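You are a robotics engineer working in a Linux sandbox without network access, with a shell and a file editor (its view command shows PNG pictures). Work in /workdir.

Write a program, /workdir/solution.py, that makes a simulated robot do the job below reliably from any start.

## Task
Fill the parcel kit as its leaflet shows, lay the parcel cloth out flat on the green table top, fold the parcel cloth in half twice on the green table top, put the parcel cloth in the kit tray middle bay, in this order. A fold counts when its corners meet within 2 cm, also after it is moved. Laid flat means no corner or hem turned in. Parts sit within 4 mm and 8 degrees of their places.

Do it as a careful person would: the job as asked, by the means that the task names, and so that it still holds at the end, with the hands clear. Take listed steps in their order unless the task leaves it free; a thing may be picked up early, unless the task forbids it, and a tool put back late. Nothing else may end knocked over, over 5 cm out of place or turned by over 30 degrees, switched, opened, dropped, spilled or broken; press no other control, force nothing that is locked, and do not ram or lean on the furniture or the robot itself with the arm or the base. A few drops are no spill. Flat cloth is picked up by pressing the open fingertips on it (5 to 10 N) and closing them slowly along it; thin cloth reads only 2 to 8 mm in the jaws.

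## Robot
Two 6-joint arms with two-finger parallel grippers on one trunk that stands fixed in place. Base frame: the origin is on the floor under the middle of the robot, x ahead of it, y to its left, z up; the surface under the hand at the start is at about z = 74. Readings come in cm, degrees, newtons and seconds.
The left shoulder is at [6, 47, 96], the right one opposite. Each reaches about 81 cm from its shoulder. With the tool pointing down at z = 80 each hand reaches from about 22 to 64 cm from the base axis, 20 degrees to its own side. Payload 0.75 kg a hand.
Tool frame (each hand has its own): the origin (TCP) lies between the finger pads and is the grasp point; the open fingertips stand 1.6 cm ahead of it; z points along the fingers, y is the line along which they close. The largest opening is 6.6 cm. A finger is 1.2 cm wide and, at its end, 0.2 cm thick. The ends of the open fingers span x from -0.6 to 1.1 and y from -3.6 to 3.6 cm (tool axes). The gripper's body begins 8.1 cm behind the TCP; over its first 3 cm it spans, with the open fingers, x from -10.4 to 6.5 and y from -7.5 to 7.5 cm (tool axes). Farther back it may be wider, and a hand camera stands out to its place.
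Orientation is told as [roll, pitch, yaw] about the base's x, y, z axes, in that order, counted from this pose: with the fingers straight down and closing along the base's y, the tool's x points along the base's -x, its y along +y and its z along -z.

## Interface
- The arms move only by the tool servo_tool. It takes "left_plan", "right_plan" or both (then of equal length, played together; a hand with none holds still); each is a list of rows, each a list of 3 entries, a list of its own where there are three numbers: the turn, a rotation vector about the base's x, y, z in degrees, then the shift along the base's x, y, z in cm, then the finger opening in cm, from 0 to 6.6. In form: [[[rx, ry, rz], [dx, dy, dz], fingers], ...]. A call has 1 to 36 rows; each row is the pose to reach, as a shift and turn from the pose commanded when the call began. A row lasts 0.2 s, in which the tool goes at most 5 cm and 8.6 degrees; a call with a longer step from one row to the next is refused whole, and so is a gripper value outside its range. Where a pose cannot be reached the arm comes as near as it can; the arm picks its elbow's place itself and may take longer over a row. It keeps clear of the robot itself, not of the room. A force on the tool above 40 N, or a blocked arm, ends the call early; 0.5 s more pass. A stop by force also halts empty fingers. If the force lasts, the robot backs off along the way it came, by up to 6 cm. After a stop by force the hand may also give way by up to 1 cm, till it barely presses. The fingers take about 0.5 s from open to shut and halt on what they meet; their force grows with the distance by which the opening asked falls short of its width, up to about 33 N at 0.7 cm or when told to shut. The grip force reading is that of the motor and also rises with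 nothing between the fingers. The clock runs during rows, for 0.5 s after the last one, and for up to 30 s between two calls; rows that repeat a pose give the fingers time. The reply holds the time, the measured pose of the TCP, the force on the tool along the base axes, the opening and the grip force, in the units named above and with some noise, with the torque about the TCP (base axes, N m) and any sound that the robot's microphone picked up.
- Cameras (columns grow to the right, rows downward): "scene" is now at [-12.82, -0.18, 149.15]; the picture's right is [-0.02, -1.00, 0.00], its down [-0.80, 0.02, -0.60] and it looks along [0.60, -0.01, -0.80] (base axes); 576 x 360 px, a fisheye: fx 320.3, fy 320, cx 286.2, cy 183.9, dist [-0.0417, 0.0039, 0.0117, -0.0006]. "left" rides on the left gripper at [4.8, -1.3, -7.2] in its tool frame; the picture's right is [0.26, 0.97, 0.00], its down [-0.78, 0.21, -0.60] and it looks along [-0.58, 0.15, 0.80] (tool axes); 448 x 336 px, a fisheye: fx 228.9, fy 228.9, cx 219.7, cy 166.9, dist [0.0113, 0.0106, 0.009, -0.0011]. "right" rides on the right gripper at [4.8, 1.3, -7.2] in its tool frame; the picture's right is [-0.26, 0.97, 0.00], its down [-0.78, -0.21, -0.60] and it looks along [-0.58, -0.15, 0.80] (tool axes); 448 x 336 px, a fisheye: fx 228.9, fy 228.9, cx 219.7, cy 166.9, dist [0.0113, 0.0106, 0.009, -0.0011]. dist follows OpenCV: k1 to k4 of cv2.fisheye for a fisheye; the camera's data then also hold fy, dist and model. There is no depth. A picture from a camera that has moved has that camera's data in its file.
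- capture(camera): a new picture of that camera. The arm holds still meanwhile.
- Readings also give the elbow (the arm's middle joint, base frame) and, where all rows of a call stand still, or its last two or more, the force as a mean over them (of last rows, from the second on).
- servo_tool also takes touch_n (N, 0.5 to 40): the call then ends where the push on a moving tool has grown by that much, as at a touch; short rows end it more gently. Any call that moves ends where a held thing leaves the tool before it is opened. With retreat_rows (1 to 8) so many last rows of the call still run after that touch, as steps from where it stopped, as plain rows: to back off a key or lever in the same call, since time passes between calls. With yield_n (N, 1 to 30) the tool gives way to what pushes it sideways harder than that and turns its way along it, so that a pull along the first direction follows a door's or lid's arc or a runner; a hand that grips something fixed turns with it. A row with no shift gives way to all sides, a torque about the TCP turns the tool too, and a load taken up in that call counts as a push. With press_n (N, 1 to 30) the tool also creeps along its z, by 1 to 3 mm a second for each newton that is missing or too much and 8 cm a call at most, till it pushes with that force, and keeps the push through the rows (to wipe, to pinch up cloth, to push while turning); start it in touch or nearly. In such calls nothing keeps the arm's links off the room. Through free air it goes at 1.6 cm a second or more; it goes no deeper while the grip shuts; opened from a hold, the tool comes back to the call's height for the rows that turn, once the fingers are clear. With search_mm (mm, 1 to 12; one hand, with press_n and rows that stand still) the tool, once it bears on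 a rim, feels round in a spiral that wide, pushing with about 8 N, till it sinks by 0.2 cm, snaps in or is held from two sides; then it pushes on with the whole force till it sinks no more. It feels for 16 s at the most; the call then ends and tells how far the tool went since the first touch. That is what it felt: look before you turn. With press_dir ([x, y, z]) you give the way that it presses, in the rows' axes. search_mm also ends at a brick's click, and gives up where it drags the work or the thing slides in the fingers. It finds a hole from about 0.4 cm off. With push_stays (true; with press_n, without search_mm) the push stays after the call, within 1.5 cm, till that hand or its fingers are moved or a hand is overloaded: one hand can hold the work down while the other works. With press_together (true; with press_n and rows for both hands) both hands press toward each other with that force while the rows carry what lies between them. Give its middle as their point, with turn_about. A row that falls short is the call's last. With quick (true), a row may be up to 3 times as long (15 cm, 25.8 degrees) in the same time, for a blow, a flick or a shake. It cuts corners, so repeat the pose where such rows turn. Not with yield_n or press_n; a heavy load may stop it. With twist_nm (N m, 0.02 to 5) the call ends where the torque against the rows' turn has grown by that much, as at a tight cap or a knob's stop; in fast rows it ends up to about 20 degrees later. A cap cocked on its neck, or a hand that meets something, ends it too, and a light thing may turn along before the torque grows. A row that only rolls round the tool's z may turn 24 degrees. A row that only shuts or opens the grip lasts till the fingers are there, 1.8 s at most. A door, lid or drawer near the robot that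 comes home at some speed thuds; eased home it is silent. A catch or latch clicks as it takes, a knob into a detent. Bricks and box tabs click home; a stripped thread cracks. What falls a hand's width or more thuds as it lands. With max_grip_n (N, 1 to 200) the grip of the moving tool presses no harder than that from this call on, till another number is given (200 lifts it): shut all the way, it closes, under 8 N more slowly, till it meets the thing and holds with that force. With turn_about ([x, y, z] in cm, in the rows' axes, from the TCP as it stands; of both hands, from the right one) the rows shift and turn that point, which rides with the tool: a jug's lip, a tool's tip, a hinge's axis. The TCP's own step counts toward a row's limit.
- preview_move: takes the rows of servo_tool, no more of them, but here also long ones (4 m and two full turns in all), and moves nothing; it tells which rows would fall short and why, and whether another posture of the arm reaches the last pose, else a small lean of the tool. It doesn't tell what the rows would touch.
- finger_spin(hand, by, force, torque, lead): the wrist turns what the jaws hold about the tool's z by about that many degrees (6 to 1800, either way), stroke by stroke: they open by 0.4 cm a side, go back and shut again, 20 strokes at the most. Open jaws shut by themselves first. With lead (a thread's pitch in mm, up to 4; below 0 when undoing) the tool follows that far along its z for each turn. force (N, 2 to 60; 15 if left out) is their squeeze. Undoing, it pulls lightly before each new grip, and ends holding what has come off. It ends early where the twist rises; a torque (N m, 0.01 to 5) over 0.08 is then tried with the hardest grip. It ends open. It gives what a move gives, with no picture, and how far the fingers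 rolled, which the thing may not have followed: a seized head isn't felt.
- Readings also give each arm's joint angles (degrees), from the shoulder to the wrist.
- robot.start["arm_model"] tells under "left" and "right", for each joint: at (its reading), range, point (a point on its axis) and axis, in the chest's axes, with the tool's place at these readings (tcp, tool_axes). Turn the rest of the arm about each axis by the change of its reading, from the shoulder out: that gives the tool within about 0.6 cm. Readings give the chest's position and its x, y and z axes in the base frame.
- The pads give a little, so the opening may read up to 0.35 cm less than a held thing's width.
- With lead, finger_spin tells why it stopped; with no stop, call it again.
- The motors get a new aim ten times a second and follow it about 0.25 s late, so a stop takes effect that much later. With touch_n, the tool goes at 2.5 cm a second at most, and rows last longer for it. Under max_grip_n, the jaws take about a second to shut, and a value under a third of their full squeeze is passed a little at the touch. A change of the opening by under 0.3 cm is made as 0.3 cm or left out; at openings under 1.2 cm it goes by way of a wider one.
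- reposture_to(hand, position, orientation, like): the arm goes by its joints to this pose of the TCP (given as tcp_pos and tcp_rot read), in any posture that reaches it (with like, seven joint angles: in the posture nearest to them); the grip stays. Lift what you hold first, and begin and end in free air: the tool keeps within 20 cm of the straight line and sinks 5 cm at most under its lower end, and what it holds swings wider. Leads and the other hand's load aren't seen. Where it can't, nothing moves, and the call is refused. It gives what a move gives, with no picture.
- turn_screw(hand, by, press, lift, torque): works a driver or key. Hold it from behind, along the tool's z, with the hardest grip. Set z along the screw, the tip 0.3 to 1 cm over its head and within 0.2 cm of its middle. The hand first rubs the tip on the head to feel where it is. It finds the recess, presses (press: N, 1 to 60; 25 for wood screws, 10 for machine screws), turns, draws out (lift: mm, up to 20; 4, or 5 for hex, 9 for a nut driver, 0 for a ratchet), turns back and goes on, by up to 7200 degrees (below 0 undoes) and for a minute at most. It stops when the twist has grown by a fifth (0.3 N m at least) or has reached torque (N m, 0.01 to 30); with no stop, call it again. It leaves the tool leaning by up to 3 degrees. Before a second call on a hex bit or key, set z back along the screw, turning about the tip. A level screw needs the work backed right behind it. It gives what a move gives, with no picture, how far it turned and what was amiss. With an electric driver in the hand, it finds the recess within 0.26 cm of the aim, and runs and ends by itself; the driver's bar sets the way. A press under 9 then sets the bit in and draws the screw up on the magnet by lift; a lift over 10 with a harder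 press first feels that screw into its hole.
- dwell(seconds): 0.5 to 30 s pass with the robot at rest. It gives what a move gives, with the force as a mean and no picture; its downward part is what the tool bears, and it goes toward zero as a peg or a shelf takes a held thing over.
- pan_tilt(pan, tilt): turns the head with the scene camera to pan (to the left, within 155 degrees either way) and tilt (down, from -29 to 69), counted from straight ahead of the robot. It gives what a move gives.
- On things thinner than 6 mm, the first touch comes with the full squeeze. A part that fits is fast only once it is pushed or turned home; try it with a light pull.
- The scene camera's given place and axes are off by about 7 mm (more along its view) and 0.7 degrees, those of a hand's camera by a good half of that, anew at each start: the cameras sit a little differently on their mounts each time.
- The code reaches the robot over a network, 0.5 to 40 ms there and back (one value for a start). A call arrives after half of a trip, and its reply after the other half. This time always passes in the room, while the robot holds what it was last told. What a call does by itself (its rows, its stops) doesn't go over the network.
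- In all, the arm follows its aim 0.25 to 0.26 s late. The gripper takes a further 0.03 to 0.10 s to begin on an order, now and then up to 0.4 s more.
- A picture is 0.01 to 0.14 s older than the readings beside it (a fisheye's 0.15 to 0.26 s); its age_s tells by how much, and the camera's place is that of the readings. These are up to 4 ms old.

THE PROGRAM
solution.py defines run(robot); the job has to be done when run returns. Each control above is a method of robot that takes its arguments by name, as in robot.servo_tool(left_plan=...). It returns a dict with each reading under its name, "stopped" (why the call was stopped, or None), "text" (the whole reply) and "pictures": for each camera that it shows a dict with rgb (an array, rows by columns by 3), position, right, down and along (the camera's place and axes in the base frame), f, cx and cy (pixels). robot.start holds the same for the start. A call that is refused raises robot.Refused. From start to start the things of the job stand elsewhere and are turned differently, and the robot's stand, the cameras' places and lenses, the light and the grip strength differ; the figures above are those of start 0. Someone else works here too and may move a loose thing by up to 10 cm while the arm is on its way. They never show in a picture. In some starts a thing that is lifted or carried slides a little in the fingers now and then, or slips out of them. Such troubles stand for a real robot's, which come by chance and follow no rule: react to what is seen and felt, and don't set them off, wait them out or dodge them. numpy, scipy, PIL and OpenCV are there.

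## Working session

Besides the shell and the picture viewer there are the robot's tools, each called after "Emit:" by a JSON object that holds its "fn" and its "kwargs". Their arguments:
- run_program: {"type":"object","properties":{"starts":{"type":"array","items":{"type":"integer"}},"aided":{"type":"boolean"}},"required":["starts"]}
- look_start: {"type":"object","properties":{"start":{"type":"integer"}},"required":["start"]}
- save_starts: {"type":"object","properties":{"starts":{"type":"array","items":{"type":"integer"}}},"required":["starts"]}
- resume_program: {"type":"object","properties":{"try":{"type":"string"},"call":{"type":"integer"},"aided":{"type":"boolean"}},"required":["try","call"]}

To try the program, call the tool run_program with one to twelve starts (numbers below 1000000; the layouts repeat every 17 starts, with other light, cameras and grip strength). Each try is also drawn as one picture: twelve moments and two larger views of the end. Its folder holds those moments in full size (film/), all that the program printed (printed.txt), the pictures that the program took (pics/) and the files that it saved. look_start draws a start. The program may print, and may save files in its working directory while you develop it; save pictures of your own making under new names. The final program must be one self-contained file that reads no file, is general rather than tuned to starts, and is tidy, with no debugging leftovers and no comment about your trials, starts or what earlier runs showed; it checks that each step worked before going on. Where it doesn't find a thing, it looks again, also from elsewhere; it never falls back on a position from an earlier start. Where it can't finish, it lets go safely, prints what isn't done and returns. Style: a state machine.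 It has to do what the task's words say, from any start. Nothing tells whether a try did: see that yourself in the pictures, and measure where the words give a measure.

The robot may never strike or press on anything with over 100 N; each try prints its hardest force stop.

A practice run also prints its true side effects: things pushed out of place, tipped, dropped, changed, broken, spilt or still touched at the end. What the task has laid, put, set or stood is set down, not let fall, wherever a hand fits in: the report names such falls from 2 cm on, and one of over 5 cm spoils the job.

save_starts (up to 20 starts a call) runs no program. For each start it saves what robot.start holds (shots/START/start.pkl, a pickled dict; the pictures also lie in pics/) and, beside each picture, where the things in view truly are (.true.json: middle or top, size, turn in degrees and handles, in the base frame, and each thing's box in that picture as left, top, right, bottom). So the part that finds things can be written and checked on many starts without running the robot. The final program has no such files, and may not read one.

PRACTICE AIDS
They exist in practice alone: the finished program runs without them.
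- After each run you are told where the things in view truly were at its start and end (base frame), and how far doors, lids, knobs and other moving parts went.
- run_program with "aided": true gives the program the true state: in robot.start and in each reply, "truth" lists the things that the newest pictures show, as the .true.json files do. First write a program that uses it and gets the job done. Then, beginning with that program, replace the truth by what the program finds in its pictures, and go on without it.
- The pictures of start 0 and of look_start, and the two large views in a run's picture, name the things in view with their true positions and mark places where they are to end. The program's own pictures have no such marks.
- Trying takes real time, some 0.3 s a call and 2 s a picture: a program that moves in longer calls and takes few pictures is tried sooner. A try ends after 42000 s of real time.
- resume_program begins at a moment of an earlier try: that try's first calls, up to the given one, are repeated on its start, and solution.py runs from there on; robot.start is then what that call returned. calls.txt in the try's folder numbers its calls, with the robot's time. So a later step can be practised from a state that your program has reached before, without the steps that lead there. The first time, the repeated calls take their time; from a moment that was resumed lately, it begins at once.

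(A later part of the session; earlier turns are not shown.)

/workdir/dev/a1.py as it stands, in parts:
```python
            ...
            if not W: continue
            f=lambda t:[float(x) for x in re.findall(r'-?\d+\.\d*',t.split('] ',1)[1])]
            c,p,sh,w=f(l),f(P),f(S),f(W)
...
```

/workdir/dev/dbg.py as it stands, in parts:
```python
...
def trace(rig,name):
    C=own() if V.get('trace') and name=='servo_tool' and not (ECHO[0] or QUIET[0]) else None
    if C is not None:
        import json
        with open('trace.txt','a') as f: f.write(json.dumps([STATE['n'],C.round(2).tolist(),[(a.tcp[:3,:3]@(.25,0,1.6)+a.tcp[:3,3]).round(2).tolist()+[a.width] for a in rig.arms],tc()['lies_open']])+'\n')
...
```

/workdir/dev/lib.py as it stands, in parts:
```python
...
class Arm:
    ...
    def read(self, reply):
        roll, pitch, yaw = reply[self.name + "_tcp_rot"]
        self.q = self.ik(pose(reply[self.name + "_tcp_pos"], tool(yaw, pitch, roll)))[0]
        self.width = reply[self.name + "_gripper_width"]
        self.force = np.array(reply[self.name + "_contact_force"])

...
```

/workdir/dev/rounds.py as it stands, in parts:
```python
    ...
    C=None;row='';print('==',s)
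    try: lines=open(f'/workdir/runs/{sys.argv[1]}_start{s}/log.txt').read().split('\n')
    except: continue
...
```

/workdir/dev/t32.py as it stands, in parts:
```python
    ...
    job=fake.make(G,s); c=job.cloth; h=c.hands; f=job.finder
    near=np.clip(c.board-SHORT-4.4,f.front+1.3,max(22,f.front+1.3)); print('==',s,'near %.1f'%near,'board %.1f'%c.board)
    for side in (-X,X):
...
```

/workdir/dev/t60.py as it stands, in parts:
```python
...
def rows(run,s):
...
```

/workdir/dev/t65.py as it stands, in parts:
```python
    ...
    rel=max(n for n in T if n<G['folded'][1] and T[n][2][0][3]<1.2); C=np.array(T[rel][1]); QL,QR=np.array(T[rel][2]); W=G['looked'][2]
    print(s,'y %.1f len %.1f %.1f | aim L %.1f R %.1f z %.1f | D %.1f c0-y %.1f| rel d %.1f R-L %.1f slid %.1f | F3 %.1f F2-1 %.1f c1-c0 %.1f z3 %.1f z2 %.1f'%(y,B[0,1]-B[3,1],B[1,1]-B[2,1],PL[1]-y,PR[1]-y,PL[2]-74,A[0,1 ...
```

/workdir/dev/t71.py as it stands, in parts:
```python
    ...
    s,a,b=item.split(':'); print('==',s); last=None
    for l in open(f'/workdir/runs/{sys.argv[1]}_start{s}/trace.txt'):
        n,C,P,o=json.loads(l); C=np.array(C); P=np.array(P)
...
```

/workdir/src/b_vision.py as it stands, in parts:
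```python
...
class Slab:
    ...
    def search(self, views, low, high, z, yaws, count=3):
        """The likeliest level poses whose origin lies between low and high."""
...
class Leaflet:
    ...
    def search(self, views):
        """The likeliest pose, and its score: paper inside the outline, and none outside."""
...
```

View /workdir/pics/a.png

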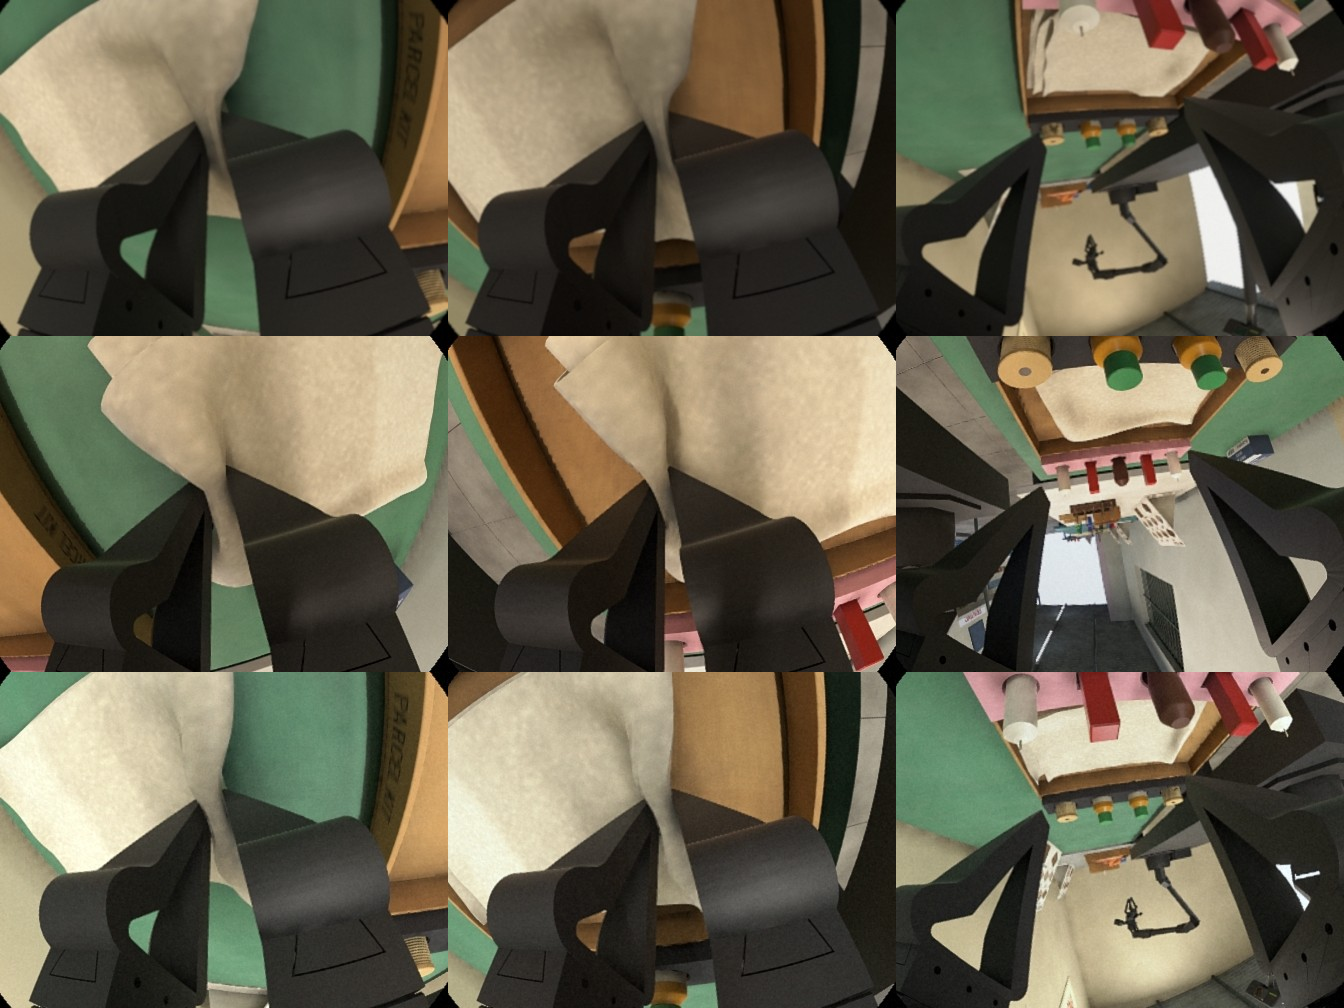

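```bash
cd /workdir; python3 - <<'E'
from PIL import Image
for s in (121,):
    im=Image.open(f'runs/026_start{s}/film.png'); print(im.size)
ims=[Image.open(f'runs/026_start{s}/film.png').convert('RGB') for s in (121,114)]
w,h=ims[0].size
out=Image.new('RGB',(w,int(h*0.42)*2))
for k,im in enumerate(ims): out.paste(im.crop((0,int(h*0.58),w,h)),(0,k*int(h*0.42)))
out.save('pics/a.png'); print(out.size)
E
cat src/d_rig.py | sed -n 1,200p | grep -n "def " ; grep -n "class Tray" -A32 src/*.py | cut -d- -f3- | head -50
```

```text
(1280, 1000)
(1280, 840)
6:    def __init__(self, shape, T=None):
10:    def distance(self, points):
14:    def middle(self):
18:    def top(self):
22:    def standing(self):
29:    def __init__(self, robot):
35:    def other(self, arm):
38:    def call(self, name, **arguments):
55:    def follow(self, paths, free=True, openings=None, cloth=None, **options):
99:    def rows(arm, poses, grips):
111:    def must(self, paths, **options):
116:    def slide(self, arm, *poses, step=3.0, **options):
121:    def way(arm, poses, step):
127:    def glide(self, stops, step=2.0, force=0, **options):
148:    def settle(self, arm, T, point=(0, 0, 0), within=0.06):
157:    def fingers(self, openings, force=200, step=OPEN):
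172:    def clearance(self, arm, poses, opening=None, ignore=(), alone=False, loaded=False):
193:    def effort(self, arm, poses, starts, opening, ignore):
src/b_vision.py:265:class Tray(Slab):
    name = "kit tray"
    materials = ("wood",)
    half = np.array([12.9, 15.6, 1.5])
    top = TABLE + 3
    SIDE_BAY = 12.57
    MIDDLE_BAY = (12.5, 9.45)
    FLOOR = -2.6

    def __init__(self):
        self.lines = np.vstack(box_edges(0, 12.75, 15.45, 1, 0.6)
                               + [line_edge((-12, s * 9.7), (12, s * 9.7), (0, s)) for s in (1, -1)])

    def distance(self, points):
        bay = box_distance(points - (50 + self.FLOOR) * Z, (*self.MIDDLE_BAY, 50))
        return np.maximum(super().distance(points), -bay)

    def pieces(self):
        """The corners of convex pieces that cover it when it is filled."""
        return [mesh((-12.9, 12.9), (-15.6, 15.6), (-3, 0)), mesh((-11, 11), (-14.3, 14.3), (0, 6.6))]

    def pattern(self, xy):
        beyond = (np.abs(xy) - self.half[:2]).max(-1)
        return np.where(beyond < -2, 0.1, np.where(beyond < 0, 1.0, np.where(beyond < 1.5, -1.0, 0.0)))

    def respond(self, view, T, profile, width):
        """How much each place along each profile looks like the bright top of a thin wall."""
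        gap = np.clip(np.round(0.55 * width), 3, 9).astype(int)
        middle = (profile(-1) + profile(0) + profile(1)) / 3
        a, b = (middle[..., :2].sum(-1) - profile(s * gap)[..., :2].sum(-1) for s in (1, -1))
        woody = (middle[..., 0] > 1.08 * middle[..., 1]) & (middle[..., 1] > 1.12 * middle[..., 2])
        return woody * np.sqrt(np.maximum(0.8 * np.minimum(a, b) + 0.1 * (a + b), 0) / 12)
```

View /workdir/pics/a.png

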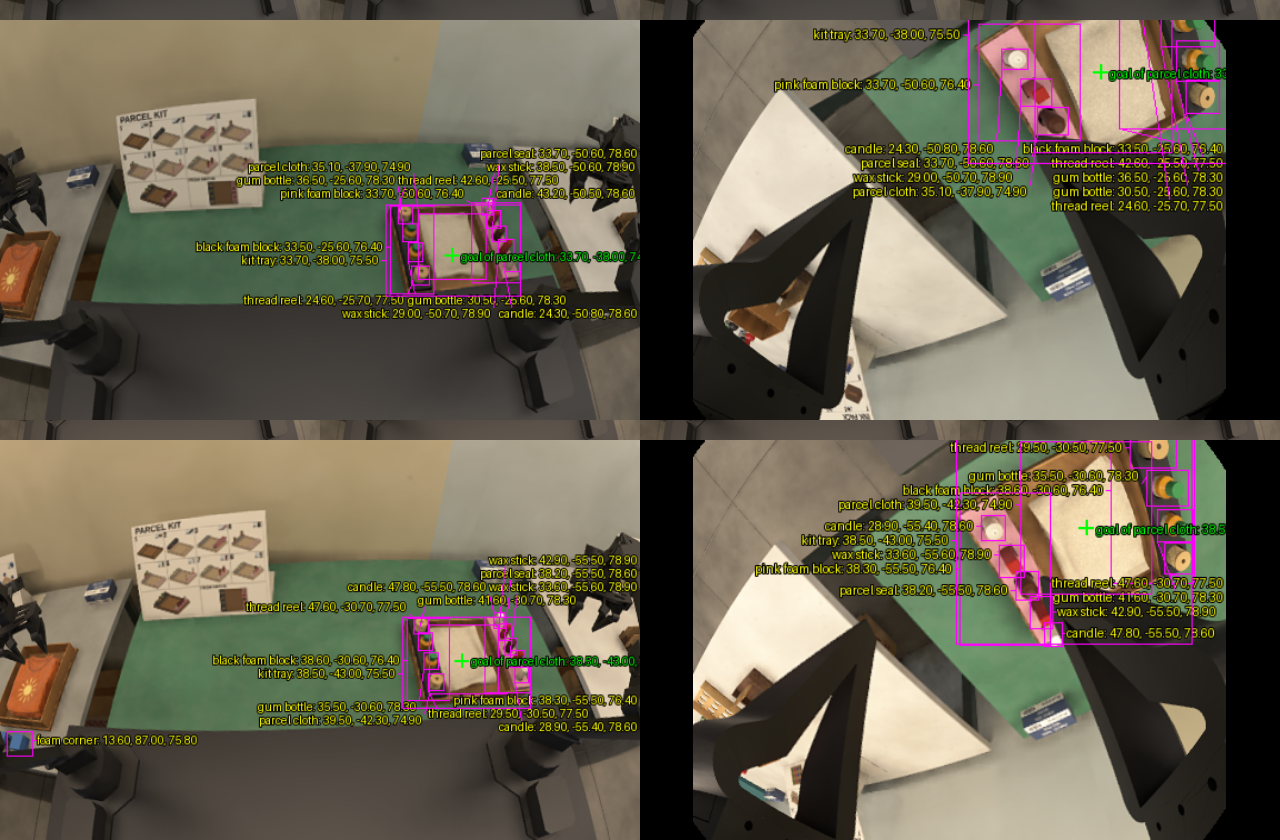

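```bash
cd /workdir; sed -n 55,147p src/d_rig.py; sed -n 172,212p src/d_rig.py; grep -n "def pressing" -A12 src/a_base.py
```

```text
    def follow(self, paths, free=True, openings=None, cloth=None, **options):
        """Plays joint paths together, the fingers going evenly to any openings; free: nothing is to be touched.

        With cloth ("held" or "pressed") the move goes on after a finger has lost touch with it.
        """
        count = max(len(path) for path in paths.values()) + 1
        grips = {arm: np.full(count, arm.grip) for arm in paths}
        for arm, opening in (openings or {}).items():
            arm.grip = opening
            grips[arm] = np.interp(np.arange(count), (-1, count - 2), (arm.width, opening)).clip(0, OPEN)
        paths = {arm: np.vstack([path] + [path[-1]] * (count - len(path))) for arm, path in paths.items()}
        plans = {arm: arm.commands(path) for arm, path in paths.items()}
        starts, done, shortfalls = {arm: arm.joints for arm in paths}, 0, 0
        while done < count:
            rows = {arm: self.rows(arm, poses[done:done + 36], grips[arm][done:]) for arm, poses in plans.items()}
            length = min(len(r) for r in rows.values())
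            reply = self.call("servo_tool", **{arm.name + "_plan": r[:length] for arm, r in rows.items()}, **options)
            slip = cloth and re.search(r"row (\d+).*left the tool", reply["stopped"] or "")
            if slip:
                for arm in paths if cloth == "pressed" else ():
                    arm.command = arm.fk(arm.q)
                done += max(1, min(int(slip[1]), length - 1))
                continue
            if reply["stopped"]:
                return reply["stopped"]
            for arm, r in rows.items():
                spin, shift, _ = r[length - 1]
                arm.command = pose(pos(arm.command) + shift, rot(spin) @ arm.command[:3, :3])
            if any(norm(pos(arm.command) - pos(arm.fk(arm.q))) > 5 for arm in paths):
                for arm in paths:
                    arm.resync()
                shortfalls += 1
                log('short', done, length, count, [arm.tcp for arm in paths])  # DBG
                if not cloth or shortfalls > 8:
                    return "the arm fell short"
                gaps = sum(norm(pos(poses[done:done + length]) - pos(arm.command)) for arm, poses in plans.items())
                length = min(gaps.argmin() + 2, count - done - 1)
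            done += length
        for arm, path in paths.items():
            if free:
                arm.learn(path[-1] - (path[-4] if count > 3 else starts[arm]))
        return None

    @staticmethod
    def rows(arm, poses, grips):
        """Servo rows to as many of these poses as one call can take."""
        rows, last = [], np.zeros(6)
        for T, grip in zip(poses, grips):
            row = np.r_[rotvec(T[:3, :3] @ arm.command[:3, :3].T), pos(T) - pos(arm.command)]
            excess = max(norm(row[:3] - last[:3]) / 8.4, norm(row[3:] - last[3:]) / 4.9)
            if excess > 1 and rows:
                break
            last = row / max(excess, 1)
            rows.append([last[:3].tolist(), last[3:].tolist(), float(grip)])
        return rows

    def must(self, paths, **options):
        stopped = self.follow(paths, **options)
        if stopped:
            raise Retry(f"a move was stopped: {stopped}")

    def slide(self, arm, *poses, step=3.0, **options):
        """Moves the tool straight through these poses."""
        self.must({arm: self.way(arm, poses, step)}, **options)

    @staticmethod
    def way(arm, poses, step):
        path = np.vstack([arm.line(A, B, step) for A, B in zip([arm.tcp, *poses], poses)])
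        if np.abs(np.diff(np.vstack([arm.joints, path]), axis=0)).max() > 40:
            raise Retry(f"the {arm.name} arm cannot go that way")
        return path

    def glide(self, stops, step=2.0, force=0, **options):
        """Moves the tools in step with each other, each straight through its list of poses, pressing down with any force."""
        stops = {arm: [arm.tcp, *poses] for arm, poses in stops.items()}
        legs = {arm: [(A, pos(B) - pos(A), rotvec(B[:3, :3] @ A[:3, :3].T)) for A, B in zip(poses, poses[1:])]
                for arm, poses in stops.items()}
        rows = np.max([[max(norm(shift) / step, norm(spin) / 6, 1e-3) for _, shift, spin in own]
                       for own in legs.values()], 0)
        ends = np.r_[0, np.cumsum(rows)]
        moments = np.interp(eased(ends[-1]) * ends[-1], ends, np.arange(len(ends)))
        paths = {}
        for arm, own in legs.items():
            index = np.minimum(moments.astype(int), len(own) - 1)
            poses = [pose(pos(own[k][0]) + s * own[k][1], rot(s * own[k][2]) @ own[k][0][:3, :3])
                     for k, s in zip(index, moments - index)]
            paths[arm] = arm.ik(np.array(poses))[0]
            if np.abs(np.diff(np.vstack([arm.joints, paths[arm]]), axis=0)).max() > 40:
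                raise Retry(f"the {arm.name} arm cannot go that way")
            if force:
                paths[arm] = np.array([arm.pressing(q, force) for q in paths[arm]])
        self.must(paths, **options)

    def clearance(self, arm, poses, opening=None, ignore=(), alone=False, loaded=False):
        """For each tool pose, the arm's least distance from the things, the stand and the other arm."""
        centres, radii = arm.balls(poses, max(arm.width, arm.grip) if opening is None else opening)
        allowance = 2.0 * (radii == 0)
        if loaded and arm.load:
            skin = arm.load.shape.skin
            centres = np.concatenate([centres, apply(poses @ arm.held, skin)], -2)
            radii, allowance = (np.r_[values, np.zeros(len(skin))] for values in (radii, allowance))
        above = (centres[..., 2] - radii - TABLE + allowance).min(-1)
        gaps = box_distance(centres - np.mean(STAND, 0), (STAND[1] - STAND[0]) / 2)
        carried = [a.load for a in self.arms]
        for thing in self.things:
            if thing.T is not None and thing not in ignore and thing not in carried:
                near = centres[..., 2] - radii < thing.top + 4
                gaps[near] = np.minimum(gaps[near], thing.distance(centres[near]))
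        least = np.minimum((gaps - radii).min(-1), above)
        other = self.other(arm)
        if not alone and norm(pos(other.tcp) - pos(other.park)) > 8:
            least = np.minimum(least, apart((centres, radii), other.balls(other.tcp, other.width)))
        return least

    def effort(self, arm, poses, starts, opening, ignore):
        """What it costs to bring the tool from starts to poses; infinite where it cannot."""
        (q, margin), (q_start, margin_start) = arm.ik(poses), arm.ik(starts)
        margin = np.minimum(margin, margin_start)
        able = (margin > 1) & (np.abs(q - q_start).max(-1) < 60)
        gaps = np.full(len(poses), np.inf)
        for share in (0,) if starts is poses else (0, 0.25, 1):
            if able.any():
                ways = shifted(poses[able], share * (pos(starts) - pos(poses))[able])
                gaps[able] = np.minimum(gaps[able], self.clearance(arm, ways, opening, ignore, alone=True))
                able &= gaps > 0.05
        return np.where(able, 1.2 * np.maximum(0, 1.8 - gaps) ** 2 + np.maximum(0, 1 - margin / 10)
                        + np.abs(q[:, 5] - arm.joints[5]) / 250, np.inf)

    def route(self, arm, goal, ignore=()):
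        """A joint path to the goal that keeps clear of everything."""
        here, end = arm.tcp, arm.ik(goal)[0]
        ends = self.clearance(arm, np.array([here, goal]), ignore=ignore, loaded=True)

        def raised(T, height):
259:    def pressing(self, q, force):
260-        """The joint angles to aim at so that the tool, held up at q, presses straight down."""
261-        levers = np.degrees(self.fk(q + 0.01 * np.eye(6))[:, 2, 3] - self.fk(q)[2, 3])
262-        return q - force * levers * self.trail[1]
263-
264-    def commands(self, path):
265-        """The poses to command for a path, leading each joint by what it trails."""
266-        moves = np.diff(np.vstack([self.joints, path]), axis=0)
267-        leads = np.sign(moves) * (np.abs(moves) > 0.012)
268-        for k in range(1, len(path)):
269-            if not moves[k].any():
270-                leads[k] = leads[k - 1]
271-        if np.abs(moves).sum(0).max() < 1:
```

```bash
cd /workdir/dev; cat > t72.py <<'E'
# fold 2 aim: t72.py RUN "starts"
import sys,re,json,numpy as np
from t60 import rows
for s in sys.argv[2].split():
    L=open(f'/workdir/runs/{sys.argv[1]}_start{s}/log.txt').read().split('\n'); R=rows(sys.argv[1],s)
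    T={json.loads(l)[0]:json.loads(l) for l in open(f'/workdir/runs/{sys.argv[1]}_start{s}/trace.txt')}
    g=lambda name:[r for r in R if r[0]==name]
    if not g('folded'): continue
    num=lambda t:[float(x) for x in re.findall(r'-?\d+\.\d*',t)]
    cor=[num(l.split('corner')[1].split(']')[0]) for l in L if re.search(r'XP (drawn|aim) ',l)][-2:]
    ear=[num(l.split(' ear ')[1])[0] for l in L if '] ear ' in l][-1]
    b,t,d,a,f=(g(n)[-1] for n in('before','taken','drawn','aim','folded')); w=g('wiped')[-1]
    H=lambda r:T[max(m for m in T if m<=r[1])][2][0]
    lifts=[r[2] for r in R if r[0]=='lift']; k=[i for i,r in enumerate(R) if r[0]=='before'][-1]; lifts=[num(r[2]) for r in R[k:] if r[0]=='lift' and R.index(r)<[i for i,r in enumerate(R) if r[0]=='taken'][-1]] if 0 else [num(R[i][2]) for i in range(k,[i for i,r in enumerate(R) if r[0]=='taken'][-1]) if R[i][0]=='lift']
    print(s,'len %.1f'%(b[2][0,1]-b[2][3,1]),'%.1f'%(b[2][1,1]-b[2][2,1]),'ear %.1f'%ear,'| drawn hand %.1f z%.1f tail seen %.1f true c0 %.1f c1 %.1f'%(H(d)[1],H(d)[2]-74,cor[0][1],d[2][0,1],d[2][1,1]),'| aim hand %.1f seen %.1f c0 %.1f'%(H(a)[1],cor[1][1],a[2][0,1]),'| end c0 %.1f F3 %.1f F2 %.1f'%(w[2][0,1],w[2][3,1]-w[2][0,1],w[2][2,1]-w[2][1,1]),'folded F3 %.1f'%(f[2][3,1]-f[2][0,1]),[l[1::2] for l in lifts])
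E
python3 t72.py 026 "111 112 114 115 116 117 120 121 122"
```

```text
111 len 39.5 40.2 ear 4.0 | drawn hand -17.1 z21.8 tail seen 6.7 true c0 6.4 c1 5.1 | aim hand 0.6 seen 6.8 c0 6.3 | end c0 6.3 F3 -1.8 F2 1.2 folded F3 -1.8 [[0.3, 0.3]]
112 len 41.3 40.0 ear 2.9 | drawn hand -18.5 z22.1 tail seen 6.5 true c0 5.8 c1 4.9 | aim hand 1.4 seen 6.3 c0 5.5 | end c0 5.4 F3 2.0 F2 -7.3 folded F3 1.3 [[0.88, 0.22], [1.05], [0.24]]
114 len 41.5 41.5 ear 4.0 | drawn hand -17.0 z22.0 tail seen 7.1 true c0 6.7 c1 6.5 | aim hand 0.8 seen 6.6 c0 6.1 | end c0 6.2 F3 0.7 F2 -0.5 folded F3 0.3 [[0.36, 0.22]]
115 len 41.4 41.4 ear 3.7 | drawn hand -17.4 z22.0 tail seen 5.5 true c0 4.8 c1 5.2 | aim hand -0.3 seen 5.4 c0 4.9 | end c0 5.2 F3 2.1 F2 0.8 folded F3 1.3 [[0.75, 1.09], [0.26], [0.39]]
116 len 41.4 41.4 ear 4.0 | drawn hand -17.8 z21.9 tail seen 6.4 true c0 6.3 c1 6.2 | aim hand 0.2 seen 6.3 c0 6.4 | end c0 6.7 F3 0.6 F2 -0.1 folded F3 0.1 [[0.49, 0.81]]
117 len 41.5 41.4 ear 3.1 | drawn hand -18.2 z21.9 tail seen 5.5 true c0 5.0 c1 4.4 | aim hand 0.0 seen 5.6 c0 5.1 | end c0 5.2 F3 3.6 F2 4.0 folded F3 -3.1 [[0.8, 0.21], [0.32]]
120 len 41.4 40.1 ear 3.7 | drawn hand -17.7 z22.1 tail seen 6.2 true c0 5.0 c1 4.3 | aim hand 0.2 seen 5.7 c0 4.3 | end c0 4.1 F3 2.7 F2 1.4 folded F3 2.4 [[0.37, 0.67]]
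121 len 41.5 41.6 ear 3.9 | drawn hand -17.5 z22.1 tail seen 6.3 true c0 6.3 c1 6.0 | aim hand 0.4 seen 6.2 c0 5.8 | end c0 5.5 F3 0.6 F2 -0.1 folded F3 0.4 [[0.51, 0.9]]
122 len 41.3 41.5 ear 3.0 | drawn hand -18.2 z22.0 tail seen 6.7 true c0 6.3 c1 6.2 | aim hand 1.6 seen 6.3 c0 6.0 | end c0 5.7 F3 1.2 F2 0.9 folded F3 0.1 [[0.73, 0.92], [0.36]]
```

```bash
cd /workdir; for s in 114 116 117 120 121 122; do echo "== $s $(grep -m1 VARIANT runs/026_start$s/log.txt | cut -d' ' -f5-)"; awk '/stow way/{p=1} p&&/ (level|lifted|pressed|stroked) /{print}' runs/026_start$s/log.txt | grep -v "^$" | cut -c1-150 | awk '/level|lifted|stroked/' ; done; cat dev/t59.py | head -60
```

```text
== 114 {'depth': 4.1}
[515 1031] level ((right 0.40 table 0.10 rise 0.29))
[518 1042] stroked (([ 0.22 -0.06  0.11] [2.  0.  7.7] 0.86))
[519 1044] lifted 0 ((right 5.00 0.76))
== 116 {'depth': 4.85}
[453 859] level ((right 0.40 table -0.11 rise 0.23))
[456 866] stroked (([-0.18  0.11  0.05] [-8.6 -0.2 10.6] 0.40))
[457 868] lifted 0 ((right 5.75 0.38))
[460 875] stroked (([ 0.12  0.09 -0.14] [10.2  0.5 -1.8] 5.69))
[468 886] level ((right 0.40 table -0.14 rise 0.23))
[471 894] stroked (([-0.1   0.17  0.11] [-7.2 -0.3 14.5] 0.70))
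[472 895] lifted 1 ((right 6.05 0.31))
[475 904] stroked (([-0.14  0.15 -0.14] [10.6  0.7 -2.7] 6.05))
[483 915] level ((right 0.40 table -0.11 rise 0.22))
[486 927] stroked (([-0.09  0.07  0.01] [-5.5 -0.6 11.9] 0.27))
[487 928] lifted 2 ((right 6.35 0.22))
== 117 {'depth': 4.1}
[526 1041] level ((right 0.40 table 0.14 rise 0.28))
[529 1052] stroked (([0.11 0.07 0.1 ] [-5.5 -0.1  9.2] 0.84))
[530 1054] lifted 0 ((right 5.00 0.73))
== 120 {'depth': 4.1}
[493 975] level ((right 0.40 table 0.24 rise 0.30))
[496 991] stroked (([ 0.09 -0.02  0.12] [-5.9  0.1 10.8] 0.85))
[497 993] lifted 0 ((right 5.00 0.33))
[501 1001] stroked (([ 0.14 -0.12  0.01] [11.5  0.2 -2.1] 5.00))
[508 1011] level ((right 0.40 table 0.25 rise 0.32))
[511 1018] stroked (([ 0.14 -0.01  0.15] [-9.1 -0.2 11.9] 0.37))
[512 1019] lifted 1 ((right 5.30 0.37))
[516 1028] stroked (([ 0.21 -0.06  0.02] [10.4  1.5 -1.8] 5.33))
[523 1038] level ((right 0.40 table 0.26 rise 0.27))
[526 1045] stroked (([0.3  0.01 0.14] [-3.1  0.5 12.7] 0.37))
[527 1047] lifted 2 ((right 5.60 0.37))
== 121 {'depth': 4.85}
[441 880] level ((right 0.40 table 0.01 rise 0.29))
[444 887] stroked (([0.05 0.14 0.04] [-8.8 -1.6 10.7] 1.02))
[445 889] lifted 0 ((right 5.75 0.63))
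== 122 {'depth': 4.85}
[483 944] level ((right 0.40 table 0.09 rise 0.27))
[486 951] stroked (([-0.2  -0.12  0.07] [-4.9 -0.3 13.1] 0.95))
[487 953] lifted 0 ((right 5.75 0.73))
# the cloth states on the kinematic stand-in with a drawn cloth
exec(open('/workdir/dev/t22.py').read().split('for s in eval')[0])
pw=lambda a:(a[1],a[2],a[3],a[5],a[6] and [tilts(p) for p in a[6]])
for s in eval(sys.argv[1]):
    job=fake.make(G,s); R=job.rig.robot; c=job.cloth; print('==',s,'front',job.finder.front,'board %.1f wall %.1f leaflet end'%(c.board,c.wall),apply(job.finder.leaflet.T,[[0,-21,0]])[0,:2],'place',c.place[:2],flush=True)
    c.hands.stretch=lambda p:36.8
    if 'heap' in sys.argv:
        t=next(t for t in R.truth if t['name']=='parcel cloth'); P=np.array(t['corners']+t['own_corners'])[:,:2]; R.poly=cv2.convexHull(np.float32(P))[:,0]
        step(job,'inspect'); print(step(job,'draw out'),got('draw way',lambda a:round(a[3],1))); w=[a for a in L if a[0]=='draw way'][-1]; L.clear()
        a,b=on_table(np.array(w[2])); R.poly=np.array([a+(-2.5,2.5,0),b+(-1.5,-2,0),b+(27,2,0),b+(24,16,0),a+(19,-6,0),a+(11,0,0),a+(3,4,0)])
        print(' ',step(job,'inspect'),step(job,'pull'),got('pull way',pw)); L.clear()
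        F=rect(c.place,SHORT*X,LONG*Y); R.poly=F+[(0,0,0),(1,2,0),(0,0,0),(3,-4,0)]
        print(' ',step(job,'inspect'),step(job,'pull'),got('pull way',pw)); L.clear()
    F=rect(c.place,SHORT*X,LONG*Y); c.remedies=['draw out','pull','pull']
    if 'untuck' in sys.argv:
        for k in range(4):
            d=2.0+s%2; R.poly=np.array([*F[:k],F[k]+1.41*d*unit(F[k-1]-F[k]),F[k]+1.41*d*unit(F[k-3]-F[k]),*F[k+1:]]); c.remedies=['draw out','pull','pull']; c.expect(c.place,X*SHORT,Y*LONG)
            print('  ',step(job,'inspect')[:15],step(job,'untuck'),got('untuck way',lambda a:(a[1][0],a[4])),end=''); L.clear()
        print()
    if 'fold' in sys.argv:
        R.poly=F; c.expect(c.place,X*SHORT,Y*LONG)
        print(' ',step(job,'inspect'),step(job,'fold'),got('fold way',lambda a:(a[2],a[3])),end=' '); t=[a[2] for a in L if a[0]=='fold way'][-1]; L.clear()
        R.poly=rect(on_table(t)+(SHORT/4-.4)*X,15*X,42.3*Y); step(job,'inspect')
        print(step(job,'fold over'),got('fold over way',lambda a:(a[2],a[3],tilts(a[4]))),got('wipe',lambda a:(a[1],tilts(a[2])))); L.clear()
        if c.folds!=2: continue
        R.poly=rect(on_table(c.expected.mean(0)),15.6*np.cross(Z,c.closed),21*c.closed); step(job,'inspect')
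        print('   ',step(job,'stow')[:12],step(job,'slide'),got('slide way',lambda a:(a[1],a[4],a[6])),got('dragged',lambda a:round(a[1][0][2])),end=' '); L.clear()
        if not c.slides: print(); continue
        R.poly=rect(on_table(c.expected.mean(0)),15.6*np.cross(Z,c.closed),21*c.closed); step(job,'inspect')
        print(step(job,'stow'),got('packet',lambda a:a[1:]),got('stow way',lambda a:(a[2],tilts(a[3]))),step(job,'check')[:12]); L.clear()
```

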